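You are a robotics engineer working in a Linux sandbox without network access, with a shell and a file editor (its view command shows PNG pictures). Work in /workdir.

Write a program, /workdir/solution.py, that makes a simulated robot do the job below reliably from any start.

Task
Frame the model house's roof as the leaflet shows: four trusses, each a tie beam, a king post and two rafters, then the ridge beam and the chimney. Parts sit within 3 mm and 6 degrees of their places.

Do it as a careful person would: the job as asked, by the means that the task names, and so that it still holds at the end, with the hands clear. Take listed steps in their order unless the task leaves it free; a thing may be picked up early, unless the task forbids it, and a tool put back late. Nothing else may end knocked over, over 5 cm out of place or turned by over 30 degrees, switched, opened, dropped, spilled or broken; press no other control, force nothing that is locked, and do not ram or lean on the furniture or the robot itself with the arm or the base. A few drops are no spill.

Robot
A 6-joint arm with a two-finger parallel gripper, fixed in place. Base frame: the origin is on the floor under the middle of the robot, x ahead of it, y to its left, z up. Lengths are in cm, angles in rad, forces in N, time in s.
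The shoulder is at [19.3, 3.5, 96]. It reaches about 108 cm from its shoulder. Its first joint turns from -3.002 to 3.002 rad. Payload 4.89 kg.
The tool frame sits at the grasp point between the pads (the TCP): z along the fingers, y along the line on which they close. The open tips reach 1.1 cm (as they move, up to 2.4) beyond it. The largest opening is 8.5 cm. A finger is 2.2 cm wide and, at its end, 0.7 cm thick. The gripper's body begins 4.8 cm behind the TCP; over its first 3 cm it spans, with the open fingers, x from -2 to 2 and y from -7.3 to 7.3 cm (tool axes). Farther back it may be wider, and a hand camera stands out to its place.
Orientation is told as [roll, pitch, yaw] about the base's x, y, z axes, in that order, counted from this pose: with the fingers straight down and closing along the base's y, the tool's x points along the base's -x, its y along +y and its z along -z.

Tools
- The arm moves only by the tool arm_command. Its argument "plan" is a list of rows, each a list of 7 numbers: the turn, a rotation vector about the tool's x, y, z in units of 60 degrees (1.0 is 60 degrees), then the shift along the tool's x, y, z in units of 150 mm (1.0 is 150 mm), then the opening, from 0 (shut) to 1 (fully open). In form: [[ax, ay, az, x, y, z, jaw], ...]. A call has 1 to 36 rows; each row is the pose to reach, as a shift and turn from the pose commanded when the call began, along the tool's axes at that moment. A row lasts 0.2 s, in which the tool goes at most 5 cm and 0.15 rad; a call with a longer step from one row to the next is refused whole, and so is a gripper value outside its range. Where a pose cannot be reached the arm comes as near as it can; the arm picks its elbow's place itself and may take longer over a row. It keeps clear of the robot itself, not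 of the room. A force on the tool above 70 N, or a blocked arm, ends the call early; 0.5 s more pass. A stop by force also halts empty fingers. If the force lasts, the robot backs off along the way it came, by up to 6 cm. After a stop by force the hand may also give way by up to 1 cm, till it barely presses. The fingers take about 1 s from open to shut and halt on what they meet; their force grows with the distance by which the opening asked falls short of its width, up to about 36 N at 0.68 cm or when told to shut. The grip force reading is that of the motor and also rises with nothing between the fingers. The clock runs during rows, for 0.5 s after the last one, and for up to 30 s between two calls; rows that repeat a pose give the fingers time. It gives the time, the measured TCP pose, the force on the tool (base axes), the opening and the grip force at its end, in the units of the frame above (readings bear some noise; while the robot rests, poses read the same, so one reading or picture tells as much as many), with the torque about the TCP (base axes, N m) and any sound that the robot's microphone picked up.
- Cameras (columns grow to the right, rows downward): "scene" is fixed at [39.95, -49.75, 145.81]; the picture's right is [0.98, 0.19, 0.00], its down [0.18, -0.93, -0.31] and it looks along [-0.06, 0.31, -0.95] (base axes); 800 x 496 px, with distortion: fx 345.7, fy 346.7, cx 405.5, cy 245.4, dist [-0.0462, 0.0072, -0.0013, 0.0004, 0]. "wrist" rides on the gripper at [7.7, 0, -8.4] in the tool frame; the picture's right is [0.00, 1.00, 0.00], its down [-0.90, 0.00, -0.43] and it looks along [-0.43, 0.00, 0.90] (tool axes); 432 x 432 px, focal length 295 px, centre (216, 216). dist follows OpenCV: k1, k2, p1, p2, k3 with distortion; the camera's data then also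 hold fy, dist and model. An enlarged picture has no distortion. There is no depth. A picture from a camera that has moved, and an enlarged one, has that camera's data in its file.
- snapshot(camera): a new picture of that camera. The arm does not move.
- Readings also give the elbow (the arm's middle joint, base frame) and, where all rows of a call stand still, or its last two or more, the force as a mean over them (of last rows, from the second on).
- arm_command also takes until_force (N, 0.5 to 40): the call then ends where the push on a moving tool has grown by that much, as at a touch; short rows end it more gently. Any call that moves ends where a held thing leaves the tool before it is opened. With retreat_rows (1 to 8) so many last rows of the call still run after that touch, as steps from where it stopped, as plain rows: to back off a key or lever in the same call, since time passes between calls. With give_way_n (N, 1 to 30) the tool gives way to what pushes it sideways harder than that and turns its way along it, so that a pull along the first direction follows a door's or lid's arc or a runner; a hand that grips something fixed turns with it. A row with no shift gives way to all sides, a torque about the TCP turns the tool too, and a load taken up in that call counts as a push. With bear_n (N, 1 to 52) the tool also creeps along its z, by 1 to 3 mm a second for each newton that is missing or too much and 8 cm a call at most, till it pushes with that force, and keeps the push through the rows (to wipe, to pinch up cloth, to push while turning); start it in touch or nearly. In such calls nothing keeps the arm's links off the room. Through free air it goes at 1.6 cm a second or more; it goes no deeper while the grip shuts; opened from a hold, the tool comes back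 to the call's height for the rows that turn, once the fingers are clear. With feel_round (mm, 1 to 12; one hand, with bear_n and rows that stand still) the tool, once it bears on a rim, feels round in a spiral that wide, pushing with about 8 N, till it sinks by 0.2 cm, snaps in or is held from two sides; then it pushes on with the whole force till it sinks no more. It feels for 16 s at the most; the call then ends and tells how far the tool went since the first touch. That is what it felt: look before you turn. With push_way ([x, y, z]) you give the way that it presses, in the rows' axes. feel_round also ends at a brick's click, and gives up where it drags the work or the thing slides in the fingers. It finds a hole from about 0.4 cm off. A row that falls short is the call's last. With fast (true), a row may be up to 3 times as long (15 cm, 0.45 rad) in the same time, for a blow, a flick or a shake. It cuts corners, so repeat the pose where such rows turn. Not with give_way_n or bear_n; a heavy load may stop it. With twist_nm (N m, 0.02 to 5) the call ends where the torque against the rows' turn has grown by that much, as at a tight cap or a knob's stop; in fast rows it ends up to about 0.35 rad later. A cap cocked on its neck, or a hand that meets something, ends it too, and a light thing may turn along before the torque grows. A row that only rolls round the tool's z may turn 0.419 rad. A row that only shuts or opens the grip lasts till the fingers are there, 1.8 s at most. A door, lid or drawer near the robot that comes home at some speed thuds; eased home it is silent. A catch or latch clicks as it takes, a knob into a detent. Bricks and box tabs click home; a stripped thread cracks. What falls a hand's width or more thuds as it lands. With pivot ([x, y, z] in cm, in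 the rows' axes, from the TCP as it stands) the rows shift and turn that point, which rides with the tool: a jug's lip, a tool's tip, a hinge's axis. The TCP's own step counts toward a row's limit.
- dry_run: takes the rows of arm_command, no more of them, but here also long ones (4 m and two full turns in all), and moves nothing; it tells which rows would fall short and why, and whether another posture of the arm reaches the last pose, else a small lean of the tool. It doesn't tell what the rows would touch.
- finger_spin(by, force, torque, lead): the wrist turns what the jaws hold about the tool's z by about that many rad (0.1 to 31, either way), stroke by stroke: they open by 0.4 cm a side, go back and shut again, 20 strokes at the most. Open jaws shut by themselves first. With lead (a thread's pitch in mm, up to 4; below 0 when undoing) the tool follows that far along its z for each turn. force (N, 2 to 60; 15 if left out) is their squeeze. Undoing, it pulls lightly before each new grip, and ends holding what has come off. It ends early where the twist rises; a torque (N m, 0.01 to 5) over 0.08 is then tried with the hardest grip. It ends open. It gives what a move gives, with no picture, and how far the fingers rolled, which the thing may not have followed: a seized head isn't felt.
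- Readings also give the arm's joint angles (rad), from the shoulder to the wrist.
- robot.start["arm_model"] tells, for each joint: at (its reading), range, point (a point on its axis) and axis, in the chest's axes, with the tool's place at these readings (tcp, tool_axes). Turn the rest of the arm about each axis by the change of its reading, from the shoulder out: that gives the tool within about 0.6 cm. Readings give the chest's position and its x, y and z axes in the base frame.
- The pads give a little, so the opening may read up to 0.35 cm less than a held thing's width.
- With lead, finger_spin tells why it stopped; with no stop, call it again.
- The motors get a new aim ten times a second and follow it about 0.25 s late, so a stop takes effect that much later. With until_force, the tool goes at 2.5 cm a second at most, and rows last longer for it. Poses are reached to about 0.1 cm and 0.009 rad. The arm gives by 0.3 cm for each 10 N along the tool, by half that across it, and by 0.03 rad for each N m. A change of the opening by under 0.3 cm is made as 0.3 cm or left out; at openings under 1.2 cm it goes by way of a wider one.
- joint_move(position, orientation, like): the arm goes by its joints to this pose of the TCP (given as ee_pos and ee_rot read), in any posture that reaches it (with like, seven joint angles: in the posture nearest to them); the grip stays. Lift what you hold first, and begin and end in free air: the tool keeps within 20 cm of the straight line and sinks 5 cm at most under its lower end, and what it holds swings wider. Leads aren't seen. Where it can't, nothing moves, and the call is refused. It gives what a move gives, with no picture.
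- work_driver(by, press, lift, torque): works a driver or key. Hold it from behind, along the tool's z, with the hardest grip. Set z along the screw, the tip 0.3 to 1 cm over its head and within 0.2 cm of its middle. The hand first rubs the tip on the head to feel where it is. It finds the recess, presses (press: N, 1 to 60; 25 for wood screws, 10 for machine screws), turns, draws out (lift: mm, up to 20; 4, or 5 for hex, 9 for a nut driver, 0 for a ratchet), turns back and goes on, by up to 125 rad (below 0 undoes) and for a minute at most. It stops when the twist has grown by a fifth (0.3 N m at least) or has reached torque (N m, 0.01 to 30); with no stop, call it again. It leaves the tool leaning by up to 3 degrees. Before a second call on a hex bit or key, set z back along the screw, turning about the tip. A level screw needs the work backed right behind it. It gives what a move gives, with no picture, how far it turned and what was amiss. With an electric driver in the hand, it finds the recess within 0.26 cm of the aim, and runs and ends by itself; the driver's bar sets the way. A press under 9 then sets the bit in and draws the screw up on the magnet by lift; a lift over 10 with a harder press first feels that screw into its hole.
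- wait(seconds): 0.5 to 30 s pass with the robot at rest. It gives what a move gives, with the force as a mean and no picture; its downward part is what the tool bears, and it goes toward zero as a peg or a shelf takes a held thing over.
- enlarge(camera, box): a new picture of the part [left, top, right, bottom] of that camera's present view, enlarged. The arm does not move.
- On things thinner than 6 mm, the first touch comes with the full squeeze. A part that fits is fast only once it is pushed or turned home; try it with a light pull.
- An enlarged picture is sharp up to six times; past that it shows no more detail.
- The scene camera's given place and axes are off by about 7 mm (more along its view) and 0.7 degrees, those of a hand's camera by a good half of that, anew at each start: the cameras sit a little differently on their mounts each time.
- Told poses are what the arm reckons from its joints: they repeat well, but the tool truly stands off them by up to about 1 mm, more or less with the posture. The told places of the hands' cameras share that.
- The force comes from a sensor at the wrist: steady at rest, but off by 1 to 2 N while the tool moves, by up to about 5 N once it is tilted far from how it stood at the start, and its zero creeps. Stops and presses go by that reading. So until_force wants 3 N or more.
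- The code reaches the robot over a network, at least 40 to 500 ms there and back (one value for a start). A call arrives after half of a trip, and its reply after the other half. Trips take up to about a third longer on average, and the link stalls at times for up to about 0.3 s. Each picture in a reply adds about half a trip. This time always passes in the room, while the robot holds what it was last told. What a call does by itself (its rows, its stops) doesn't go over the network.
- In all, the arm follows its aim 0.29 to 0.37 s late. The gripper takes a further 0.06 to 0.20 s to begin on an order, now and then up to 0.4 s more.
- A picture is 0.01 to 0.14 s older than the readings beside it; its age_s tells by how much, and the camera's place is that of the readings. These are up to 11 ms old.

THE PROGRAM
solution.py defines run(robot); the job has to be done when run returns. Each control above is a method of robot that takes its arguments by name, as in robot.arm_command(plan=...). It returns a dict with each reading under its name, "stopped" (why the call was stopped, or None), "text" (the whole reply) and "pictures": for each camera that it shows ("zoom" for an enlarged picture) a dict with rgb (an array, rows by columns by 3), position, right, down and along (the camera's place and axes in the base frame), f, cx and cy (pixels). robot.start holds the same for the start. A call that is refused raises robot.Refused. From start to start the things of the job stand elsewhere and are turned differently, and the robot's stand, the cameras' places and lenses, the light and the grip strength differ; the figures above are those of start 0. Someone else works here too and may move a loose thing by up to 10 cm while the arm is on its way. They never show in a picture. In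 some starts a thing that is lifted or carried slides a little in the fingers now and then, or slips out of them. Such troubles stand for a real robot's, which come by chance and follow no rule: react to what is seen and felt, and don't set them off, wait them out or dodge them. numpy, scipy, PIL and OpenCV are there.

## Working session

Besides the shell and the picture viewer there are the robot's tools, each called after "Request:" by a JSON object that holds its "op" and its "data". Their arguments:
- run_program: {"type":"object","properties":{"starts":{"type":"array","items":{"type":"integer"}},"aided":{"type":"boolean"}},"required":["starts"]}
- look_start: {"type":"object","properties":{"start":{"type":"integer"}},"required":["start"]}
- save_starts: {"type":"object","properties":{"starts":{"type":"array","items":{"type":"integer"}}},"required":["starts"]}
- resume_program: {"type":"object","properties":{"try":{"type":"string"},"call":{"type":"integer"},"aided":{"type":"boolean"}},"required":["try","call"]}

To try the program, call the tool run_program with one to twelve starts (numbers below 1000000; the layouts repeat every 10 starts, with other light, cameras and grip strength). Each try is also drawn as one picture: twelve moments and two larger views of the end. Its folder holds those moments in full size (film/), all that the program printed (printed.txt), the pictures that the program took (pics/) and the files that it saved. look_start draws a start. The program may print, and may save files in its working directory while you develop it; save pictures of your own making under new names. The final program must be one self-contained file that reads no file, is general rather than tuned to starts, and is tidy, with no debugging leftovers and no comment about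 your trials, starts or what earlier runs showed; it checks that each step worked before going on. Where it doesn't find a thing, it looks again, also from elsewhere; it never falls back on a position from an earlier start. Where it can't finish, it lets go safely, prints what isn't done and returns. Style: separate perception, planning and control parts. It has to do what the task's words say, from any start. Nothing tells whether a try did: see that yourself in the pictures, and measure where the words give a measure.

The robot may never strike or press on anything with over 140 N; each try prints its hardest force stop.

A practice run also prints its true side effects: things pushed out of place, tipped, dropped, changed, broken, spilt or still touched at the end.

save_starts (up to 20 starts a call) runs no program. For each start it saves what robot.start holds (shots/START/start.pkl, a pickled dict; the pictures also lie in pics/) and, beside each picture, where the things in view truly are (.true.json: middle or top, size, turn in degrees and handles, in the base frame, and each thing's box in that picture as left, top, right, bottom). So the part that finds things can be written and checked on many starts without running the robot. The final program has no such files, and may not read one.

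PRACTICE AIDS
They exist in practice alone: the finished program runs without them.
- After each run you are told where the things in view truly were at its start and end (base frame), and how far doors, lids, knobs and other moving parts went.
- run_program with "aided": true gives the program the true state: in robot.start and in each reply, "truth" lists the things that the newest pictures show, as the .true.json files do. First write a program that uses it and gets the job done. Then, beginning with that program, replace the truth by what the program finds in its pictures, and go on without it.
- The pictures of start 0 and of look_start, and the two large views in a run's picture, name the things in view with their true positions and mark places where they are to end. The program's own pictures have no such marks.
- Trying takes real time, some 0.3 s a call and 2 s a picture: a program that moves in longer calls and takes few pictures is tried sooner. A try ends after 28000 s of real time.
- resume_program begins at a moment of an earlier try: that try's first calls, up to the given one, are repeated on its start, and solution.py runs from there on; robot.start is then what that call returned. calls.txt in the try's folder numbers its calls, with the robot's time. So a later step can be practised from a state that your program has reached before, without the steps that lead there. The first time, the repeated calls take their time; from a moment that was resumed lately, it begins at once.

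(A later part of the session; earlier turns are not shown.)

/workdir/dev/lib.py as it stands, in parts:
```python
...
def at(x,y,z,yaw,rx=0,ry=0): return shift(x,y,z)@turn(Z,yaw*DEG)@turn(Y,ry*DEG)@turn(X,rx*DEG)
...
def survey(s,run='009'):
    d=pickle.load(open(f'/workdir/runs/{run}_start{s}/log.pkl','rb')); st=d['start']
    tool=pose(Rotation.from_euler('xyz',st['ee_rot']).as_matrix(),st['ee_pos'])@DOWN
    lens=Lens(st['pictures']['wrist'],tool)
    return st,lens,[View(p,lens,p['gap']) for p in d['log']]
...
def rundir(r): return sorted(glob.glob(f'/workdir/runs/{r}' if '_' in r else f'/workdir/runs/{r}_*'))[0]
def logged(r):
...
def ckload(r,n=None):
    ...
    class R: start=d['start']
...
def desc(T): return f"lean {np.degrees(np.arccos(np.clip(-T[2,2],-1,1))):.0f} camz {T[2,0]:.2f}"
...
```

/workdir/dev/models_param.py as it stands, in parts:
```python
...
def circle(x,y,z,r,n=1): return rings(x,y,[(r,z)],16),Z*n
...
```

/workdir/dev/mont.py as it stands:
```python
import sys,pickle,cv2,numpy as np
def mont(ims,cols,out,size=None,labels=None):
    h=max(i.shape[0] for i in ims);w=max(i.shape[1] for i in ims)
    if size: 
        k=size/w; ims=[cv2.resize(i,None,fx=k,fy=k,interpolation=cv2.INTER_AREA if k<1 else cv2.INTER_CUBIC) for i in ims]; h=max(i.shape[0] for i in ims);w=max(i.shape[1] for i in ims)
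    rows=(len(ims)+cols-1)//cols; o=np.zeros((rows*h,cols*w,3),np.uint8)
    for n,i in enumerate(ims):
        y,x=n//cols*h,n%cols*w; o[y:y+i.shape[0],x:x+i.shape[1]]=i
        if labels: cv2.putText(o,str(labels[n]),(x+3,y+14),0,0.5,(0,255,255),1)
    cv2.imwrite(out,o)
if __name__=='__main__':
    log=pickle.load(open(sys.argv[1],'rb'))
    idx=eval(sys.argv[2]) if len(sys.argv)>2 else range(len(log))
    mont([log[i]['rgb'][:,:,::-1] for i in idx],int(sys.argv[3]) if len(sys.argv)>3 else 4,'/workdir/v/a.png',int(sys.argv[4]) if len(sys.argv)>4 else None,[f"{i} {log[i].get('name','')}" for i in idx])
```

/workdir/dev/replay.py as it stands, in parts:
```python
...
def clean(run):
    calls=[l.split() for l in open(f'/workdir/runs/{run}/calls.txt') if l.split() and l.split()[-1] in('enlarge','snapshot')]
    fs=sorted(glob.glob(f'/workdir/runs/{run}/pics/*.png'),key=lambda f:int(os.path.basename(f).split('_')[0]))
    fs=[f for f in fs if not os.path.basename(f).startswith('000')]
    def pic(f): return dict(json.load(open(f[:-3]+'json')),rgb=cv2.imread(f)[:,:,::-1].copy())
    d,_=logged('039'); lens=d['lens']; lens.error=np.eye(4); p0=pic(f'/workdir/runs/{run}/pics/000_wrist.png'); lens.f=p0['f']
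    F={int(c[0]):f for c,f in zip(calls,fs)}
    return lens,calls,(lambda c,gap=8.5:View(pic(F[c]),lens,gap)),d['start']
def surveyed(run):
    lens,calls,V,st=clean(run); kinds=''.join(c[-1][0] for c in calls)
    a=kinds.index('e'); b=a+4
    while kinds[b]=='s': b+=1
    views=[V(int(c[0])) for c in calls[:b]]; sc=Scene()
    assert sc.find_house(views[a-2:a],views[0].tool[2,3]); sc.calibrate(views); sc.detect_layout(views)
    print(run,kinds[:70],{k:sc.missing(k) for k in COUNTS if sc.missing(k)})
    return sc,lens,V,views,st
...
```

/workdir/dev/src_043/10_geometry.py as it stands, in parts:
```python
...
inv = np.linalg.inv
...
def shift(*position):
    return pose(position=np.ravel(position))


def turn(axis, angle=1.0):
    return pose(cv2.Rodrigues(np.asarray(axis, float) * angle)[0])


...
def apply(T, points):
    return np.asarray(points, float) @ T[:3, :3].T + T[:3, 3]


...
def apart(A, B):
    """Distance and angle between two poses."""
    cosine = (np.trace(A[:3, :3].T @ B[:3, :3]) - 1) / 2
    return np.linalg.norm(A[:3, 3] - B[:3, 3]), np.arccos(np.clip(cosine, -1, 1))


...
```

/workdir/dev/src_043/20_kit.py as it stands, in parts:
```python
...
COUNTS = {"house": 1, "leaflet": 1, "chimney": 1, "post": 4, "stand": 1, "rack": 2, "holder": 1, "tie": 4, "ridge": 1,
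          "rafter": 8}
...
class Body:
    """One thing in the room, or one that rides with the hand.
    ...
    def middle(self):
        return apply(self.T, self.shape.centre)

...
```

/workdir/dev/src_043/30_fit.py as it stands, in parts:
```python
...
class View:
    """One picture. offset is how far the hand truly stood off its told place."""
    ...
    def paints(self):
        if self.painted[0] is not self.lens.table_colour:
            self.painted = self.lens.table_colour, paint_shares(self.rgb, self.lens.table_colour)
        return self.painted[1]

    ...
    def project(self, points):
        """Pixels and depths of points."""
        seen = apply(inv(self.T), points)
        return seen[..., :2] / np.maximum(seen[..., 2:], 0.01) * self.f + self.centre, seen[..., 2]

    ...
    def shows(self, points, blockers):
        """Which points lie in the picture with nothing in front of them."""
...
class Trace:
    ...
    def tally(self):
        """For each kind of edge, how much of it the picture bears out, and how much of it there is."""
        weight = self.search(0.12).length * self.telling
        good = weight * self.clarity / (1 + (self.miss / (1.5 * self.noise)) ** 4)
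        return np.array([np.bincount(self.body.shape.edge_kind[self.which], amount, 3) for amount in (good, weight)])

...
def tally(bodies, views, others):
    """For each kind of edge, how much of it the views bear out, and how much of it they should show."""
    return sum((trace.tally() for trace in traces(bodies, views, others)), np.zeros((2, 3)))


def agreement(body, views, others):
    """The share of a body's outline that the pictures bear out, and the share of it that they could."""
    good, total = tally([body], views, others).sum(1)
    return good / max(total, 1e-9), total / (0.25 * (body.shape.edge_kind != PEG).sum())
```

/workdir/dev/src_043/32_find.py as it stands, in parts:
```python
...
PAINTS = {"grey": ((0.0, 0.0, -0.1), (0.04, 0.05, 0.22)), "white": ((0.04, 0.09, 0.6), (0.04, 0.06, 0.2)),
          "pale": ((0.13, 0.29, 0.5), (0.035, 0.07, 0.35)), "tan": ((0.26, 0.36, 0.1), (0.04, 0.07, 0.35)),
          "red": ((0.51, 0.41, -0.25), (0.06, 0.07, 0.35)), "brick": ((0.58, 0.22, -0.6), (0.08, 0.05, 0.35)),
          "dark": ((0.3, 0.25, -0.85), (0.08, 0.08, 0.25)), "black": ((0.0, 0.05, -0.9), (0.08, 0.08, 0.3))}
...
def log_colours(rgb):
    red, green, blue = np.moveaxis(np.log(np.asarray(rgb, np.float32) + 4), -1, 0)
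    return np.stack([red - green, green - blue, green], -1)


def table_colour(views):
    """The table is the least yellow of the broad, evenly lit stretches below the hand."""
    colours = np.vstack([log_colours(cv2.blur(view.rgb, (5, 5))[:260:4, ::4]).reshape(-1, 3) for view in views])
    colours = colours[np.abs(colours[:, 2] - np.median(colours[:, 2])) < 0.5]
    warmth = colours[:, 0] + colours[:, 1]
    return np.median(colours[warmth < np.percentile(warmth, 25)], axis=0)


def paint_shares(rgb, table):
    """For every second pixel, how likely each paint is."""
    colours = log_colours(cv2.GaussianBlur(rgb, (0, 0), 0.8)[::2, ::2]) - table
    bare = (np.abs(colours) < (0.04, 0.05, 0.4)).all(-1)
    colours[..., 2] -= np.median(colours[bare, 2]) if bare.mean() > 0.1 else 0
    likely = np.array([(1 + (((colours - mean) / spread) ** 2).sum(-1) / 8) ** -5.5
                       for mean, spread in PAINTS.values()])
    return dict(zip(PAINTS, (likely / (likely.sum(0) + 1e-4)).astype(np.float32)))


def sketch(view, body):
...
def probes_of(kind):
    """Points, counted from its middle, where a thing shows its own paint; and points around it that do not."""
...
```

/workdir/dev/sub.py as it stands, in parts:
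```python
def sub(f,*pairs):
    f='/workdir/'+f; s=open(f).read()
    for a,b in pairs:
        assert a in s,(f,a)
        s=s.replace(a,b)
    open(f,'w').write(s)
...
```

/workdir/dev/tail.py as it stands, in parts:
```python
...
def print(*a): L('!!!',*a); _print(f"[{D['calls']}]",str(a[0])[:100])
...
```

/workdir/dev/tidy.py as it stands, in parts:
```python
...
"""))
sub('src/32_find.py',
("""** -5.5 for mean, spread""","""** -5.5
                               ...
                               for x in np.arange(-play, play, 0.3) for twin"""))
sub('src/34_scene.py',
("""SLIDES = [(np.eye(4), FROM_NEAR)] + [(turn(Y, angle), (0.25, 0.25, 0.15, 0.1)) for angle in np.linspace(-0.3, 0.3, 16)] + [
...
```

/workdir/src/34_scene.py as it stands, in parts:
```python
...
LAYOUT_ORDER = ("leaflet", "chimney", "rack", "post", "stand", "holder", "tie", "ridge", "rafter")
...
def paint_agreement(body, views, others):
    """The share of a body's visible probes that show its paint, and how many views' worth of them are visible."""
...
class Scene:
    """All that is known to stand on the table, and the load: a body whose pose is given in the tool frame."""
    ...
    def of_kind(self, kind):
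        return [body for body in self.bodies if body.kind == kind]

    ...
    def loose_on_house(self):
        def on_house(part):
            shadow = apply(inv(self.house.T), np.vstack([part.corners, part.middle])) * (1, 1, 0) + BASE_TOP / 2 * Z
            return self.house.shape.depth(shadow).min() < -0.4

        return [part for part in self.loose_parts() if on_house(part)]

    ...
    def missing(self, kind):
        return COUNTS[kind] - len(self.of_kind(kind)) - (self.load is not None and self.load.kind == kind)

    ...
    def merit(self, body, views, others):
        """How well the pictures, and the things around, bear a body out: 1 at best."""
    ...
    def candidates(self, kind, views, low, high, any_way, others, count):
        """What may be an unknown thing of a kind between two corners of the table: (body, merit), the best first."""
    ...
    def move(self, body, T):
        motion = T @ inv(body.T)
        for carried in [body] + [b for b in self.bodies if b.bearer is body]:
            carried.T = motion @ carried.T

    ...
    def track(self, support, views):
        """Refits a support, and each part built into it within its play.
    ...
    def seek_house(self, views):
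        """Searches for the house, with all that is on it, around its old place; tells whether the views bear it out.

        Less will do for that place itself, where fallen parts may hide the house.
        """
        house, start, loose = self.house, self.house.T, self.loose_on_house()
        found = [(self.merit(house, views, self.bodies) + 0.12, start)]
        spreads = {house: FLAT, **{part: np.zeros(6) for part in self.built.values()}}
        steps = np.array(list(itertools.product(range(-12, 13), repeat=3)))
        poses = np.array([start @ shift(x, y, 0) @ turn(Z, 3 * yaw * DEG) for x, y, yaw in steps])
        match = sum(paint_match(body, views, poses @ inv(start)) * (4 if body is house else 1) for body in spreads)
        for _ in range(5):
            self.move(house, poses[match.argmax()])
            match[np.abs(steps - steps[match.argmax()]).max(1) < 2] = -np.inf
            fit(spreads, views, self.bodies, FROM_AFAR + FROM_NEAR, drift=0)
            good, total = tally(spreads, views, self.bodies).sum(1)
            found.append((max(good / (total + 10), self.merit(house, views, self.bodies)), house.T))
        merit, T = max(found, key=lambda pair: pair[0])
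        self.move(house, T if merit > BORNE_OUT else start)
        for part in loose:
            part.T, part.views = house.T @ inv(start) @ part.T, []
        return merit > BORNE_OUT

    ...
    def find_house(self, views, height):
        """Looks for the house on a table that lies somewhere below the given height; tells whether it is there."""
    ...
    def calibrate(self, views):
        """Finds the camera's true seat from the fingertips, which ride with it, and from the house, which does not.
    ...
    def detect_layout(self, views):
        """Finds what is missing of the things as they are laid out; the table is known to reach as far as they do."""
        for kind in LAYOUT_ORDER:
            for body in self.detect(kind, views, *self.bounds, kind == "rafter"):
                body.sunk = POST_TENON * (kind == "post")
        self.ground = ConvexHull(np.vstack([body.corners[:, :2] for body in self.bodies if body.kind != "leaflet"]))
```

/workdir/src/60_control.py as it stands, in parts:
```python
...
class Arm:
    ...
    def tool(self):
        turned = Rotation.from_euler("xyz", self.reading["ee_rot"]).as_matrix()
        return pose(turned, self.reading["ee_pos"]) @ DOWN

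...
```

```bash
cd /workdir && cat > dev/t_104.py <<'E'
import sys; sys.argv=sys.argv[:1]
exec(open('/workdir/dev/replay.py').read())
sc,lens,V,views,st=surveyed('042_start104'); _,calls,_,_=clean('042_start104')
lens2=views[0].lens
for c in calls[len(views)-2:len(views)+32]:
    v=V(int(c[0])); g,t=tally([sc.house],[v],sc.bodies).sum(1)
    print(c[0],c[1],v.tool[:3,3].round(1),desc(v.tool),'house %.2f of %.0f'%(g/(t+1e-9),t))
E
export OMP_NUM_THREADS=1 OPENBLAS_NUM_THREADS=1; python3 dev/t_104.py 2>&1 | cut -c1-120
```

```text
042_start104 sssseeeessssssssssssssseeeeseeeessseessseessseessseeeeeeeeeeeeeeeeeeee {}
44 72.8 [ 47.6  72.  105.3] lean 0 camz -0.00 house 0.75 of 227
46 75.8 [ 28.6  76.9 105.4] lean 0 camz -0.00 house 0.78 of 29
49 117.5 [63.5 30.3 83.2] lean 0 camz -0.00 house 0.03 of 76
53 129.6 [66.1 24.9 95.2] lean 11 camz 0.18 house 0.00 of 131
55 132.8 [59.6 37.1 94.3] lean 28 camz -0.43 house 0.04 of 116
57 141.0 [60.8 28.2 83.3] lean 2 camz -0.00 house 0.03 of 75
63 158.8 [51.6 39.7 87.4] lean 1 camz 0.01 house 0.06 of 406
66 165.0 [ 53.7  53.6 103.6] lean 11 camz 0.18 house 0.07 of 653
68 168.1 [ 65.5  41.3 101.5] lean 28 camz -0.43 house 0.01 of 618
70 171.7 [42.3 42.3 99.7] lean 35 camz -0.09 house 0.06 of 627
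72 175.2 [43.5 64.3 94.9] lean 48 camz 0.71 house 0.07 of 700
75 186.2 [52.2 41.5 87.5] lean 0 camz 0.01 house 0.13 of 312
78 191.1 [52.2 41.5 85. ] lean 0 camz 0.01 house 0.13 of 246
81 197.7 [52.2 41.6 82. ] lean 0 camz 0.00 house 0.09 of 94
84 204.9 [52.1 41.5 88.2] lean 1 camz 0.01 house 0.09 of 267
87 214.2 [75.8 32.6 83.2] lean 0 camz 0.00 house 0.04 of 16
94 236.6 [58.8 43.4 87.4] lean 0 camz -0.00 house 0.04 of 538
97 241.6 [58.8 43.5 84.8] lean 0 camz -0.00 house 0.01 of 311
101 248.5 [58.8 43.5 81.9] lean 0 camz -0.00 house 0.02 of 227
104 255.3 [58.8 43.4 88.1] lean 0 camz -0.00 house 0.05 of 617
107 267.3 [81.2 49.6 83.2] lean 0 camz 0.00 house 0.08 of 18
113 286.2 [64.9 45.7 87.4] lean 0 camz -0.00 house 0.04 of 276
116 291.3 [65.  45.7 84.9] lean 0 camz -0.00 house 0.06 of 244
120 298.4 [65.  45.7 82. ] lean 0 camz 0.00 house 0.02 of 209
123 305.6 [65.  45.8 88.2] lean 0 camz 0.00 house 0.04 of 241
126 315.8 [78.2 23.8 83.2] lean 0 camz -0.00 house 0.00 of 0
132 332.5 [67.3 51.9 87.5] lean 0 camz -0.00 house 0.07 of 391
135 337.6 [67.3 51.9 85. ] lean 0 camz 0.00 house 0.01 of 234
139 345.1 [67.3 51.9 82. ] lean 0 camz 0.00 house 0.05 of 167
142 352.1 [67.2 52.  88.2] lean 0 camz 0.00 house 0.04 of 390
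144 355.2 [ 56.5  53.4 103.6] lean 11 camz 0.19 house 0.07 of 663
146 358.5 [ 67.9  40.9 101.5] lean 28 camz -0.43 house 0.07 of 635
148 362.1 [44.7 42.4 99.7] lean 35 camz -0.10 house 0.06 of 619
151 371.6 [85.6 19.4 89.8] lean 0 camz 0.00 house 0.00 of 0
```

```bash
cd /workdir && cat > dev/t_seek3.py <<'E'
import sys,re; sys.path.insert(0,'/workdir/dev')
exec(open('/workdir/dev/lib.py').read())
rng=np.random.default_rng(int(sys.argv[1]))
for st in sys.argv[1:]:
    r=f'043_start{st}'; d,V=logged(r)
    c=min(int(f.split('ck')[-1][:-4]) for f in glob.glob(rundir(r)+'/ck*.pkl'))
    pics=[i for i,p in enumerate(d['log']) if p['f']>1.05*d['lens'].f][:3]
    for dist in (1,3,6,10,10):
        s=ckload(r,c); sc=s.scene; true=sc.house.T
        views=[V(i)[0] for i in pics]
        for v in views: v.offset=np.zeros(3)
        h=sc.house; a=rng.uniform(0,6.28); yaw=rng.uniform(-.5,.5)*min(1,dist/5)
        M=shift(h.middle+dist*np.array([np.cos(a),np.sin(a),0]))@turn(Z,yaw)@shift(-h.middle); sc.move(h,M@h.T)
        t=time.process_time(); t0=sc.track(h,views); ok=sc.seek_house(views); dt=time.process_time()-t; t1=sc.track(h,views)
        print(st,dist,'%.2f'%t0,ok,'%.2f'%t1,'%.2f'%apart(true,h.T)[0],'BAD'*int(apart(true,h.T)[0]>.15),end=' | ',flush=True)
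    print()
E
export OMP_NUM_THREADS=1 OPENBLAS_NUM_THREADS=1; (python3 dev/t_seek3.py 110 111 112 113 114 > /tmp/a.txt 2>&1 &  python3 dev/t_seek3.py 115 116 117 118 119 > /tmp/b.txt 2>&1; wait); cat /tmp/a.txt /tmp/b.txt; echo "dict(resume='/workdir/runs/043_start110/ck47.pkl',more=1,shove=9)" > dev/cfg.txt
```

```text
110 1 0.22 True 0.90 0.06  | 110 3 0.05 True 0.90 0.03  | 110 6 0.04 True 0.90 0.03  | 110 10 0.06 True 0.90 0.03  | 110 10 0.04 True 0.90 0.03  | 
111 1 0.15 True 0.83 0.04  | 111 3 0.10 True 0.83 0.04  | 111 6 0.04 True 0.83 0.03  | 111 10 0.02 True 0.83 0.03  | 111 10 0.06 True 0.83 0.04  | 
112 1 0.20 True 0.87 0.01  | 112 3 0.08 True 0.88 0.01  | 112 6 0.11 True 0.88 0.01  | 112 10 0.03 True 0.88 0.02  | 112 10 0.05 True 0.88 0.01  | 
113 1 0.16 True 0.88 0.03  | 113 3 0.11 True 0.88 0.03  | 113 6 0.05 True 0.88 0.03  | 113 10 0.07 True 0.88 0.03  | 113 10 0.04 True 0.88 0.03  | 
114 1 0.17 True 0.86 0.05  | 114 3 0.04 True 0.86 0.05  | 114 6 0.05 True 0.86 0.05  | 114 10 0.08 True 0.86 0.05  | 114 10 0.04 True 0.86 0.05  | 
115 1 0.12 True 0.88 0.04  | 115 3 0.10 True 0.88 0.04  | 115 6 0.08 True 0.88 0.05  | 115 10 0.06 True 0.88 0.04  | 115 10 0.05 True 0.88 0.05  | 
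116 1 0.20 True 0.88 0.03  | 116 3 0.08 True 0.88 0.03  | 116 6 0.04 True 0.88 0.03  | 116 10 0.14 True 0.88 0.03  | 116 10 0.05 True 0.88 0.03  | 
117 1 0.14 True 0.81 0.03  | 117 3 0.05 True 0.81 0.03  | 117 6 0.03 True 0.81 0.03  | 117 10 0.04 True 0.81 0.03  | 117 10 0.05 True 0.81 0.03  | 
118 1 0.30 True 0.88 0.02  | 118 3 0.09 True 0.88 0.02  | 118 6 0.07 True 0.88 0.04  | 118 10 0.04 True 0.88 0.04  | 118 10 0.06 True 0.88 0.04  | 
119 1 0.26 True 0.84 0.04  | 119 3 0.09 True 0.84 0.04  | 119 6 0.09 True 0.84 0.04  | 119 10 0.02 True 0.84 0.04  | 119 10 0.03 True 0.84 0.03  | 
```

Request:
{"op": "resume_program", "data": {"try": "043_start110", "call": 47}}

```text
start 110: the program ran to its end; ended at 172 s after 39 calls; force stops 0; side effects: none; picture: runs/046_start110/film.png
truly, at the start (base frame, cm): model house middle [63.5, -10.0, 77.8], turned -90.0 degrees; rafter middle [73.6, 8.1, 75.2], turned 121.0 degrees; rafter middle [48.6, 12.3, 74.7], turned 59.0 degrees; rafter middle [63.4, 14.6, 77.2], turned 90.0 degrees; rafter middle [80.8, -12.9, 74.7], turned 27.0 degrees; rafter middle [45.3, 15.9, 74.7], turned -91.0 degrees; rafter middle [64.6, 31.2, 77.2], turned -49.0 degrees; rafter middle [48.9, 29.4, 75.3], turned 145.0 degrees; rafter middle [81.0, 37.6, 74.7], turned -26.0 degrees; tie beam middle [60.3, -35.2, 74.7], turned -3.0 degrees; king post middle [54.0, -51.3, 79.5], turned -100.0 degrees; tie beam middle [46.0, -35.7, 74.7], turned -88.0 degrees; king post middle [58.6, -52.2, 79.5], turned -100.0 degrees; tie beam middle [82.0, -42.0, 74.7], turned -85.0 degrees; king post middle [63.2, -53.0, 79.5], turned -100.0 degrees; tie beam middle [66.2, -42.3, 74.7], turned 3.0 degrees
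truly, at the end (base frame, cm): model house middle [63.5, -10.0, 77.8], turned -90.0 degrees; rafter middle [73.6, 8.1, 75.2], turned 121.0 degrees; rafter middle [48.6, 12.3, 74.7], turned 59.0 degrees; rafter middle [63.4, 14.6, 77.2], turned 90.0 degrees; rafter middle [80.8, -12.9, 74.7], turned 27.0 degrees; rafter middle [45.3, 15.9, 74.7], turned -91.0 degrees; rafter middle [64.6, 31.2, 77.2], turned -49.0 degrees; rafter middle [48.9, 29.4, 75.3], turned 145.0 degrees; rafter middle [81.0, 37.6, 74.7], turned -26.0 degrees; tie beam middle [54.5, -11.7, 79.9], turned 90.0 degrees; king post middle [54.0, -51.3, 79.5], turned -100.0 degrees; tie beam middle [46.0, -35.7, 74.7], turned -88.0 degrees; tie beam middle [82.0, -42.0, 74.7], turned -85.0 degrees; tie beam middle [66.2, -42.3, 74.7], turned 3.0 degrees; ridge beam middle [46.7, -5.7, 74.8], turned -106.0 degrees; model chimney middle [76.3, 28.2, 80.5], turned -4.0 degrees
[47] shoved
[75] Trying again: the house may have moved.
```

```bash
cd /workdir && grep -v "sight\|press\|grip" runs/046_start110/log.txt | cut -c1-180 | head -50
```

```text
[47 t=89] !!! shoved [ 0.78 -2.55  0.  ][ 0.   0.  -5.8]
[47 t=89] --- checkpoint 47 built 0
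[47 t=89]  route tie [ 60.4 -35.3  74.6] 4.6 [(1.4, 2.2, 'house', 'lean 0 camz 0.00')] 2.7s
[47 t=89] TAKE tie [ 60.4  -35.33  74.59][  0.    0.  176.6] tip [ 4.5  0.  -0.2] lean 0 camz -0.00
[50 t=100]   follow pic 0 tie True 0.94 True [ 60.39 -35.27  74.59][  0.   -0.  176.6] moved [ 0.01 -0.05  0.  ][ 0.  -0.  -0.1]
[53 t=108] PUT tie beam 1
[63 t=126] ROOF house 0.06 [0.04 0.16] []
[69 t=136] SEEK True 6 [ 63.59 -11.7   73.88][ -0.   -0.1 -90. ] moved [-9.11 -0.23  0.  ][ 0. -0.  4.] 2.2s
[75 t=146] ROOF house 0.87 [-0.01 -0.03] []
[75 t=146] !!! Trying again: the house may have moved.
[75 t=146]  route tie [53.5  0.8 99.3] 2.4 [(1.4, 0.0, 'house', 'lean 0 camz -0.00')] 0.1s
[75 t=146] PUT tie beam 1
[86 t=172]   follow pic 14 tie True 0.89 False [ 54.54 -11.71  79.83][  0.   -0.  -89.9] moved [ 0.02 -0.02  0.02][ 0.  -0.1 -0. ]
[86 t=172] ENTER tie beam 1 True [ 0.06 -0.03  0.04][0.1 0.1 0.1]
[86 t=172] --- checkpoint 86 built 1
[86 t=172] END cpu 10
```

```bash
cd /workdir && python3 - <<'E'
import sys; sys.path.insert(0,'dev')
from sub import sub
sub('src/34_scene.py',
('''            part.T, part.views = house.T @ inv(start) @ part.T, []
''','''            part.T = house.T @ inv(start) @ part.T
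        for part in self.loose_on_house():
            part.examined, part.views = False, []
'''))
E
grep -v "sight\|press\|grip\|route\|checkpoint\|ENTER" runs/043_start115/log.txt | cut -c1-200 | head -48; cat src/33_beams.py
```

```text
[4 t=6] find_house True [60.45 42.68 74.32][ -0.    0.3 -46.4] 1.1s
[42 t=74] calibrated [60.9  42.93 74.04][  0.1   0.1 -46.4] [0.15 0.3  0.28][-0.  -0.3 -0.1] 0.86 [-0.014  0.095  5.03 ] 2.3s
[42 t=74] detect leaflet [([86.5, 64.7, 88.0], 0.82, True)] missing 0 2.2s
[42 t=74] detect chimney [([73.2, 57.0, 80.5], 0.79, True)] missing 0 0.7s
[42 t=74] detect rack [([29.7, 71.4, 76.4], 0.76, True), ([40.1, 60.4, 76.4], 0.74, True)] missing 0 3.2s
[42 t=74] detect post [([81.9, 18.8, 79.5], 0.77, True), ([86.0, 21.0, 79.5], 0.76, True), ([94.3, 25.6, 79.5], 0.74, True), ([90.2, 23.4, 79.5], 0.73, True)] missing 0 1.9s
[42 t=74] detect stand [([88.1, 22.2, 74.9], 0.76, True)] missing 0 1.7s
[42 t=74] detect holder [([47.3, 74.2, 75.0], 0.78, True)] missing 0 0.5s
[42 t=74] detect tie [([101.3, 18.0, 74.7], 0.79, True), ([75.9, 32.0, 74.7], 0.77, True), ([77.6, 22.9, 74.7], 0.75, True)] missing 1 2.5s
[42 t=74] detect ridge [([41.5, 37.7, 74.9], 0.68, True)] missing 0 0.6s
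[42 t=74] detect rafter [([50.9, 75.6, 74.7], 0.84, False), ([39.9, 80.0, 75.1], 0.81, False), ([22.8, 78.9, 74.8], 0.89, False), ([44.3, 80.3, 74.8], 0.83, False), ([48.7, 58.6, 74.7], 0.83, True), (
[46 t=109]   examine pic 22 ridge True 0.79 True [41.49 37.59 74.89][ -0.  -0. 134.] moved [-0.05  0.07  0.  ][ 0. -0. -0.]
[74 t=158] detect tie [] missing 1 0.6s
[74 t=158] TAKE tie [75.93 31.96 74.74][-0.  -0.  64.9] tip [ 1.7  0.  -0.2] lean 0 camz 0.00
[76 t=173]   follow pic 37 tie True 0.85 True [75.86 31.9  74.74][-0.  -0.  64.9] moved [-0.08  0.04  0.  ][ 0.  -0.   0.1]
[79 t=182] PUT tie beam 1
[91 t=209]   follow pic 41 tie True 0.84 False [54.39 36.64 79.88][  0.3   0.  133.6] moved [ 0.07 -0.07  0.13][0.1 0.  0.2]
[91 t=209] TAKE tie [77.55 22.87 74.74][-0.  -0.  44.9] tip [-4.5  0.  -0.2] lean 0 camz -0.00
[94 t=219]   follow pic 42 tie True 0.91 True [77.58 22.87 74.74][-0. -0. 45.] moved [ 0.02 -0.02  0.  ][-0.  -0.   0.1]
[97 t=228] PUT tie beam 2
[109 t=255]   follow pic 46 tie True 0.93 False [58.71 40.76 79.94][ -0.    0.  -46.6] moved [-0.03 -0.02  0.05][-0.   0.2 -0. ]
[109 t=255] TAKE tie [101.28  18.03  74.74][-0.  -0.  37.1] tip [-1.7  0.   0. ] lean 15 camz 0.26
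[112 t=265]   tell_apart 5 -> 15  
[112 t=265]   follow pic 47 tie True 0.75 True [101.25  17.97  74.74][-0.  -0.  37.3] moved [-0.06 -0.02  0.  ][0.  0.  0.2]
[120 t=286]   examine pic 49 tie True 0.92 False [99.87 12.78 74.91][-0.7  0.2 36.9] moved [-4.25 -3.3   0.17][-0.7  0.2 -0.4]
[120 t=286] detect tie [] missing 1 0.1s
[120 t=286] !!! Trying again: the fingers did not close on a tie.
[120 t=286] TAKE tie [99.87 12.78 74.91][-0.7  0.2 36.9] tip [ 1.8  0.  -0.2] lean 15 camz 0.25
[122 t=295]   follow pic 50 tie True 0.87 False [99.87 12.8  74.85][-0.6  0.  36.9] moved [ 0.02  0.02 -0.06][ 0.  -0.2  0. ]
[125 t=305] PUT tie beam 3
[139 t=340]   follow pic 54 tie True 0.93 False [63.03 45.02 79.92][  0.    0.3 -46.5] moved [-0.02  0.04  0.05][0.  0.2 0.1]
[139 t=340] TAKE STOCK
[145 t=350] ROOF house 0.83 [-0.04  0.05] [0.64, 0.85, 0.83]
[175 t=406] detect tie [] missing 1 10.8s
[175 t=406] !!! Trying again: a tie is not to be found.
[175 t=406] TAKE STOCK
[181 t=431] ROOF house 0.83 [ 0.1  -0.01] [0.88, 0.88, 0.73]
[211 t=484] detect tie [([62.3, 19.2, 74.6], 0.52, False)] missing 0 8.4s
[215 t=503]   examine pic 92 tie True 0.84 True [62.1  19.1  74.74][ -0.   -0.  140.2] moved [0.06 0.19 0.24][15.9  0.2 -0. ]
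[215 t=503] TAKE tie [62.1  19.1  74.74][ -0.   -0.  140.2] tip [ 1.7  0.  -0.2] lean 0 camz 0.00
[217 t=512]   follow pic 93 tie True 0.73 True [62.08 19.03 74.74][ -0.   -0.  140.2] moved [-0.03  0.06  0.  ][ 0. -0.  0.]
[220 t=521] PUT tie beam 4
[232 t=547]   follow pic 97 tie True 0.87 False [67.42 49.01 79.92][ -0.2  -0.2 133.5] moved [-0.01  0.02  0.1 ][ 0.  -0.1  0. ]
[238 t=558] ROOF house 0.80 [-0.02 -0.02] [0.7, 0.85, 0.87, 0.82]
[238 t=558] TAKE post [81.9  18.79 74.64][ -0.    0.  118.9] tip [0.  0.  6.4] lean 0 camz 0.00
[241 t=570]   follow pic 101 post True 0.94 True [81.88 18.85 74.64][ -0.    0.  119.1] moved [ 0.06 -0.01  0.  ][-0.   0.   0.3]
[244 t=580] PUT king post 1
[256 t=605]   follow pic 105 post True 0.89 False [54.29 36.7  79.31][  0.1   1.  -46.3] moved [-0.06 -0.03 -0.08][-0.1  0.4  0.2]


# ======================================================================================================
# Perception: finding a beam by its straight edges, where it lies on things of its own colour
# ======================================================================================================

LEAST_EVIDENCE = 0.18


def straight_edges(view, paint, known):
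    """The long straight edges along a paint that no known thing accounts for, each as the rays through its ends."""
    grey = np.clip(170 * np.log((view.tones[..., 0] + 20) / 62), 0, 255).astype(np.uint8)
    found = cv2.createLineSegmentDetector().detect(grey)[0]
    ends = np.zeros((0, 2, 2)) if found is None else found.reshape(-1, 2, 2).astype(float)
    samples = ends[:, :1] + np.linspace(0, 1, 9)[:, None] * (ends[:, 1:] - ends[:, :1])
    drawn = np.vstack([np.zeros((1, 2))] + [trace.search(0.1).pixels for trace in traces(known, [view], known)])
    u, v = np.clip(samples / 2, 0, view.size // 2 - 1).astype(int).T
    painted = cv2.dilate(view.paints[paint], np.ones((3, 3)))[v, u].mean(0) > 0.5
    unknown = (cKDTree(drawn).query(samples)[0] < 0.008 * view.f).mean(1) < 0.75
    return unit(view.rays(ends[painted & unknown & (np.linalg.norm(ends[:, 1] - ends[:, 0], axis=1) > 0.07 * view.f)]))


def lines_in_space(views, kind, known, low, high):
    """Lines in free space on which straight edges of several views agree, the best first.

    Each is a pose with its x axis along the line, and how far the edges reach along that.
    """
    eyes, length = [view.T[:3, 3] + view.offset for view in views], np.ptp(SHAPES[kind].corners[:, 0])
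    edges = [straight_edges(view, LOOKS[kind][0], known) for view in views]
    normals, found = [unit(np.cross(rays[:, 0], rays[:, 1])) for rays in edges], [np.zeros((0, 2, 3))]
    for a, b in itertools.combinations(range(len(views)), 2):
        i, j = np.nonzero(np.abs(normals[a] @ normals[b].T) < 0.99)
        depth = (normals[b][j] @ (eyes[b] - eyes[a]))[:, None] / ((edges[a][i] * normals[b][j, None]).sum(2) + 1e-12)
        ends = eyes[a] + depth[..., None] * edges[a][i]
        inside = ((ends > low) & (ends < high)).all((1, 2))
        found.append(ends[inside & (np.linalg.norm(ends[:, 1] - ends[:, 0], axis=1) < length)])
    ends = np.vstack(found)
    middles, along, marks = ends.mean(1), unit(ends[:, 1] - ends[:, 0]), np.arange(-length, length, 0.5)
    seen = np.zeros((len(ends), len(marks)))
    for eye, rays in zip(eyes, edges):
        normal, covered = np.cross(middles - eye, along), np.zeros(seen.shape, bool)
        i, j = np.nonzero((np.abs(np.einsum("ik,jek->ije", normal, rays)) < 0.14).all(2))
        across = np.cross(rays[j], normal[i, None])
        places = (across * (eye - middles[i, None])).sum(2) / ((across * along[i, None]).sum(2) + 1e-12)
        np.logical_or.at(covered, i, (marks > places.min(1)[:, None]) & (marks < places.max(1)[:, None]))
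        seen += covered
    support = np.maximum(seen - 1, 0).sum(1)
    while len(support) and support.max() > 12:
        best = support.argmax()
        T, reach = frame(Z, along[best], middles[best]) @ turn(Y, -np.pi / 2), marks[seen[best] > 1][[0, -1]]
        support[np.linalg.norm(apply(inv(T), ends)[..., 1:], axis=2).max(1) < 0.6] = 0
        points = apply(T, np.outer(np.linspace(*reach, 9), X))
        if np.median(np.min([body.shape.depth(apply(inv(body.T), points)) for body in known], axis=0)) > 0.3:
            yield T, reach


def beams(views, kind, known, low, high):
    """Beams that have one of the likeliest lines for an edge, and whose other edges the pictures bear out too."""
    half = SHAPES[kind].corners.max(0)

    def best(poses):
        bodies = [Body(kind, T) for T in poses]
        body = max(bodies, key=lambda body: tally([body], views, known).sum(1) @ (1, -0.4))
        fit({body: NUDGED}, views, known, FROM_NEAR[1:], drift=0)
        return body.T

    for T, (first, last) in itertools.islice(lines_in_space(views, kind, known, low, high), 8):
        T = best(T @ shift((first + last) / 2, 0, 0) @ turn(X, roll) @ shift(0, half[1], half[2])
                 for roll in np.arange(0, 360, 15) * DEG)
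        play = abs(half[0] - (last - first) / 2) + 1
        body = Body(kind, best(T @ shift(x, 0, 0) @ twin
                               for x in np.arange(-play, play, 0.3) for twin in (np.eye(4), LOOKALIKES[kind])))
        fit({body: FREE}, views, known, FROM_NEAR, drift=0)
        share, size = agreement(body, views, known)
        if (share - 0.55) * size > LEAST_EVIDENCE * min(len(views), 3):
            yield body
```

```bash
cd /workdir && cat > dev/t_115.py <<'E'
import sys,re; sys.path.insert(0,'/workdir/dev')
exec(open('/workdir/dev/lib.py').read())
r='043_start115'; d,V=logged(r); s=ckload(r,74); sc=s.scene
views=[V(i)[0] for i in range(21)]
b=Body('tie',at(62.1,19.1,74.74,140.2))
print('merit',sc.merit(b,views,sc.bodies),agreement(b,views,sc.bodies),paint_agreement(b,views,sc.bodies),d['colour'])
ims=[]
for i,v in enumerate(views):
    p,seen=paint_agreement(b,[v],sc.bodies)
    if seen>.5:
        P=apply(b.T,probes_of('tie')[0]); P=P[v.shows(P,v.riders)]; u,w=np.round(v.project(P)[0]/2).astype(int).T
        col=log_colours(cv2.GaussianBlur(v.rgb,(0,0),.8)[::2,::2])-v.lens.table_colour
        print(i,'%.2f %.2f'%(p,seen),{k:round(float(x[w,u].mean()),2) for k,x in v.paints.items() if x[w,u].mean()>.05},np.median(col[w,u],0)); ims.append(v.rgb[:,:,::-1])
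cv2.imwrite('/workdir/v/a.png',np.hstack(ims[:3]))
for c,m in sc.candidates('tie',views,*sc.bounds,False,sc.bodies,5): print(c.middle.round(1),'%.2f'%m)
for o in sc.of_kind('tie')+sc.of_kind('ridge'):
    C=[]
    for v in views:
        P=apply(o.T,probes_of('tie')[0]); P=P[v.shows(P,v.riders)]; u,w=np.round(v.project(P)[0]/2).astype(int).T
        C.append((log_colours(cv2.GaussianBlur(v.rgb,(0,0),.8)[::2,::2])-v.lens.table_colour)[w,u])
    print(o.kind,o.middle.round(1),np.median(np.vstack(C),0),np.round(paint_agreement(o,views,sc.bodies),2))
E
export OMP_NUM_THREADS=1 OPENBLAS_NUM_THREADS=1; python3 dev/t_115.py
```

```text
merit 0.6100647612014023 (np.float64(0.7054011914773153), np.float64(10.725510991099274)) (np.float64(0.46706011578753276), np.float64(5.958333333333333)) [-0.014  0.095  5.03 ]
1 0.68 1.00 {'white': 0.31, 'pale': 0.68} [0.08  0.219 0.418]
5 0.22 0.98 {'white': 0.55, 'pale': 0.22, 'tan': 0.05, 'dark': 0.17} [0.031 0.22  0.425]
8 0.45 0.96 {'white': 0.54, 'pale': 0.45} [0.047 0.214 0.467]
9 0.37 1.00 {'white': 0.61, 'pale': 0.37} [0.026 0.218 0.493]
12 0.47 0.73 {'white': 0.5, 'pale': 0.47} [0.066 0.211 0.458]
13 0.53 0.67 {'white': 0.46, 'pale': 0.53} [0.067 0.207 0.347]
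tie [101.3  18.   74.7] [0.104 0.247 0.317] [0.86 5.02]
tie [75.9 32.  74.7] [0.092 0.238 0.381] [0.75 9.71]
tie [77.6 22.9 74.7] [0.098 0.245 0.349] [0.77 8.46]
ridge [41.5 37.6 74.9] [0.014 0.009 0.519] [0.63 4.33]
```

View /workdir/v/a.png

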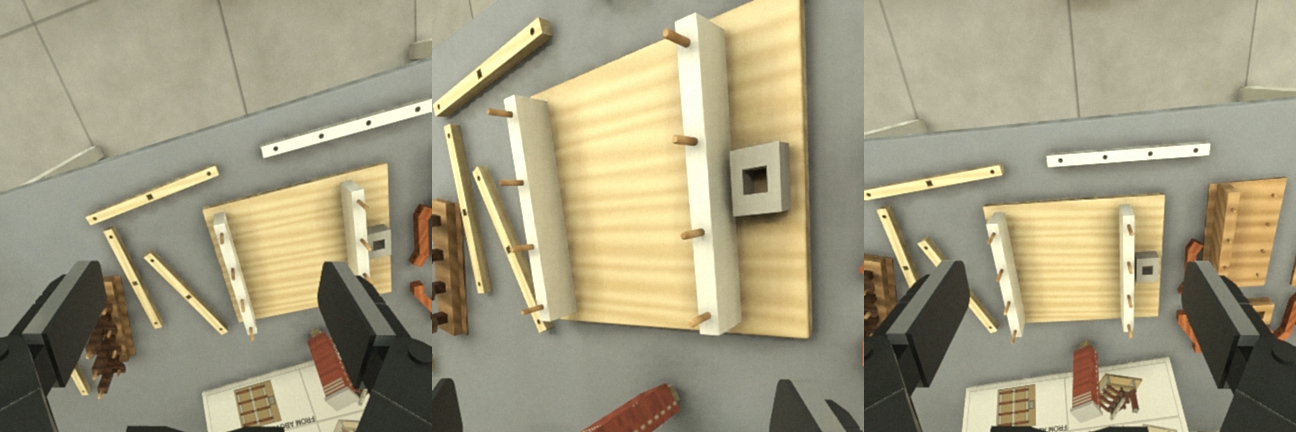

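```bash
cd /workdir && cat > dev/t_col.py <<'E'
import sys,re,os; sys.path.insert(0,'/workdir/dev')
exec(open('/workdir/dev/lib.py').read())
out={}
for rd in sorted(glob.glob('/workdir/runs/0[234]*_start*')):
    r=os.path.basename(rd)
    if not os.path.exists(rd+'/log.pkl') or 'calibrated' not in open(rd+'/log.txt').read(3000) or not glob.glob(rd+'/ck*.pkl'): continue
    try:
        d,V=logged(r); c=min(int(f.split('ck')[-1][:-4]) for f in glob.glob(rd+'/ck*.pkl')); sc=ckload(r,c).scene
    except Exception as e: print(r,e); continue
    views=[V(i)[0] for i in range(20)]; e=out[r]=dict(table=d['colour'],things=[])
    for o in sc.of_kind('tie')+sc.of_kind('ridge'):
        C=[]
        for v in views:
            P=apply(o.T,np.c_[np.linspace(-8,8,33),np.zeros(33),np.full(33,.7)]); P=P[v.shows(P,v.riders+[b for b in sc.bodies if b is not o])]; u,w=np.round(v.project(P)[0]/2).astype(int).T
            C.append(cv2.GaussianBlur(v.rgb,(0,0),.8)[::2,::2][w,u])
        e['things'].append((o.kind,np.vstack(C)))
pickle.dump(out,open('/workdir/dev/cols.pkl','wb'))
im=np.full((900,1500,3),255,np.uint8)
for r,e in out.items():
    for k,C in e['things']:
        for c in C[::6]:
            l=log_colours(c)-e['table']; m=int(c.max())
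            for j in (0,1): cv2.circle(im,(int((m-140)*6+750*j+np.random.uniform(-3,3)),int(700-l[j]*(2400 if j==0 else 1500))),1,(0,120,220) if k=='tie' else (200,0,0),-1) if m>140 else 0
for j in (0,1):
    for y in (0,.1,.2,.3): cv2.line(im,(750*j,int(700-y*(2400 if j==0 else 1500))),(750*j+720,int(700-y*(2400 if j==0 else 1500))),(0,0,0),1)
    for m in (160,180,200,220,240,255): cv2.putText(im,str(m),((m-140)*6+750*j-15,890),0,.5,(0,0,0))
cv2.imwrite('/workdir/v/a.png',im); print(len(out),sorted(round(float(e['table'][2]),2) for e in out.values()))
E
export OMP_NUM_THREADS=1 OPENBLAS_NUM_THREADS=1; python3 dev/t_col.py
```

```text
64 [4.51, 4.51, 4.61, 4.61, 4.61, 4.61, 4.64, 4.65, 4.65, 4.65, 4.68, 4.68, 4.69, 4.7, 4.7, 4.7, 4.7, 4.7, 4.7, 4.7, 4.7, 4.73, 4.74, 4.74, 4.74, 4.75, 4.76, 4.76, 4.76, 4.78, 4.79, 4.79, 4.8, 4.8, 4.8, 4.8, 4.8, 4.8, 4.8, 4.82, 4.82, 4.83, 4.83, 4.86, 4.86, 4.87, 4.88, 4.89, 4.91, 4.92, 4.93, 4.93, 4.93, 4.94, 4.94, 4.95, 4.96, 4.96, 4.96, 4.96, 4.96, 5.03, 5.06, 5.07]
```

View /workdir/v/a.png

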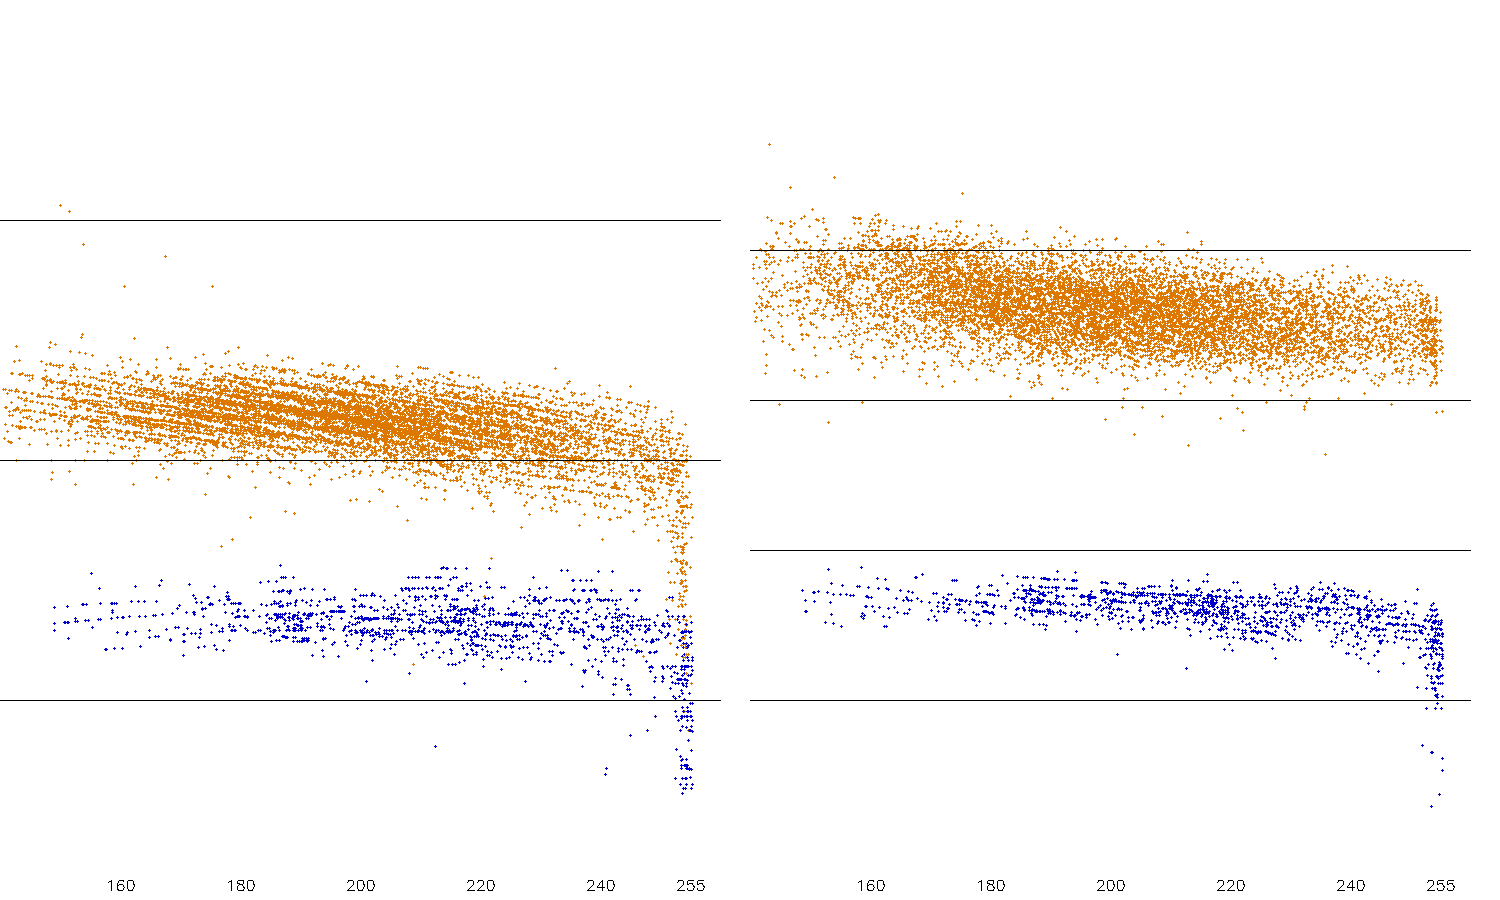

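```bash
cd /workdir && python3 - <<'E'
import sys; sys.path.insert(0,'dev')
from sub import sub
sub('src/32_find.py',
('''    """For every second pixel, how likely each paint is."""
    colours = log_colours(cv2.GaussianBlur(rgb, (0, 0), 0.8)[::2, ::2]) - table
''','''    """For every second pixel, how likely each paint is.

    An overexposed pixel has lost some of its hue, its red first: it is given that of a white or pale paint.
    """
    pixels = cv2.GaussianBlur(rgb, (0, 0), 0.8)[::2, ::2]
    colours, glaring = log_colours(pixels) - table, pixels.max(-1) > 248
    yellow = np.maximum(colours[glaring, 1], PAINTS["white"][0][1])
    colours[glaring, :2] = np.maximum(colours[glaring, :2], np.outer(yellow, (0.45, 1)))
'''))
E
cat > dev/t_bright.py <<'E'
import sys,re,os; sys.path.insert(0,'/workdir/dev')
exec(open('/workdir/dev/lib.py').read())
out=pickle.load(open('/workdir/dev/cols.pkl','rb')); R=sorted(out,key=lambda r:-out[r]['table'][2])
for r,gain in eval(sys.argv[1]):
    r=R[r]; d,V=logged(r); views=[]
    n=next(i for i,p in enumerate(d['log']) if i>12 and (p['f']>1.05*d['lens'].f or 'tour' not in p['name']))
    for i in range(n):
        p=d['log'][i]; v=View(dict(p,rgb=np.clip(cv2.imdecode(p['jpg'],1)*gain,0,255).astype(np.uint8)),d['lens'],p['gap']); views.append(v)
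    a=next(i for i,v in enumerate(views) if v.f>1.05*d['lens'].f); d['lens'].error=np.eye(4); sc=Scene()
    ok=sc.find_house(views[a-2:a],views[0].tool[2,3]) and sc.calibrate(views)
    if ok: sc.detect_layout(views)
    print(r,gain,d['lens'].table_colour.round(2),ok,{k:sc.missing(k) for k in COUNTS if sc.missing(k)},{k:round(float(min(b.merit for b in sc.of_kind(k))),2) for k in LAYOUT_ORDER if sc.of_kind(k)},flush=True)
E
export OMP_NUM_THREADS=1 OPENBLAS_NUM_THREADS=1; (python3 dev/t_bright.py "[(0,1.),(1,1.),(2,1.),(3,1.),(-1,.85)]" > /tmp/a.txt 2>&1 &  python3 dev/t_bright.py "[(0,1.1),(1,1.1),(2,1.1),(3,1.2),(4,1.2)]" > /tmp/b.txt 2>&1; wait); cat /tmp/a.txt /tmp/b.txt
```

```text
026_start73 1.0 [0.03 0.04 5.06] True {'rafter': 1} {'leaflet': 0.84, 'chimney': 0.83, 'rack': 0.67, 'post': 0.81, 'stand': 0.87, 'holder': 0.76, 'tie': 0.84, 'ridge': 0.8, 'rafter': 0.82}
031_start85 1.0 [0.01 0.11 5.05] True {} {'leaflet': 0.81, 'chimney': 0.8, 'rack': 0.74, 'post': 0.75, 'stand': 0.71, 'holder': 0.78, 'tie': 0.73, 'ridge': 0.73, 'rafter': 0.77}
043_start115 1.0 [-0.01  0.09  5.02] True {} {'leaflet': 0.82, 'chimney': 0.79, 'rack': 0.73, 'post': 0.73, 'stand': 0.76, 'holder': 0.77, 'tie': 0.68, 'ridge': 0.71, 'rafter': 0.71}
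021_start56 1.0 [-0.03  0.04  4.98] True {} {'leaflet': 0.91, 'chimney': 0.83, 'rack': 0.67, 'post': 0.77, 'stand': 0.81, 'holder': 0.79, 'tie': 0.82, 'ridge': 0.79, 'rafter': 0.74}
023_start55 0.85 [0.01 0.04 4.48] True {} {'leaflet': 0.85, 'chimney': 0.82, 'rack': 0.68, 'post': 0.59, 'stand': 0.71, 'holder': 0.79, 'tie': 0.78, 'ridge': 0.76, 'rafter': 0.78}
026_start73 1.1 [0.03 0.04 5.16] True {'rafter': 1} {'leaflet': 0.83, 'chimney': 0.83, 'rack': 0.67, 'post': 0.81, 'stand': 0.87, 'holder': 0.75, 'tie': 0.84, 'ridge': 0.77, 'rafter': 0.82}
031_start85 1.1 [0.01 0.11 5.15] True {'tie': 1} {'leaflet': 0.82, 'chimney': 0.8, 'rack': 0.74, 'post': 0.74, 'stand': 0.71, 'holder': 0.79, 'tie': 0.72, 'ridge': 0.68, 'rafter': 0.77}
043_start115 1.1 [-0.01  0.09  5.12] True {'tie': 1} {'leaflet': 0.82, 'chimney': 0.79, 'rack': 0.73, 'post': 0.73, 'stand': 0.76, 'holder': 0.77, 'tie': 0.72, 'ridge': 0.65, 'rafter': 0.71}
021_start56 1.2 [-0.03  0.04  5.16] True {} {'leaflet': 0.91, 'chimney': 0.83, 'rack': 0.67, 'post': 0.77, 'stand': 0.81, 'holder': 0.79, 'tie': 0.76, 'ridge': 0.72, 'rafter': 0.74}
021_start58 1.2 [0.01 0.   5.19] True {} {'leaflet': 0.9, 'chimney': 0.65, 'rack': 0.68, 'post': 0.73, 'stand': 0.81, 'holder': 0.84, 'tie': 0.71, 'ridge': 0.65, 'rafter': 0.56}
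```

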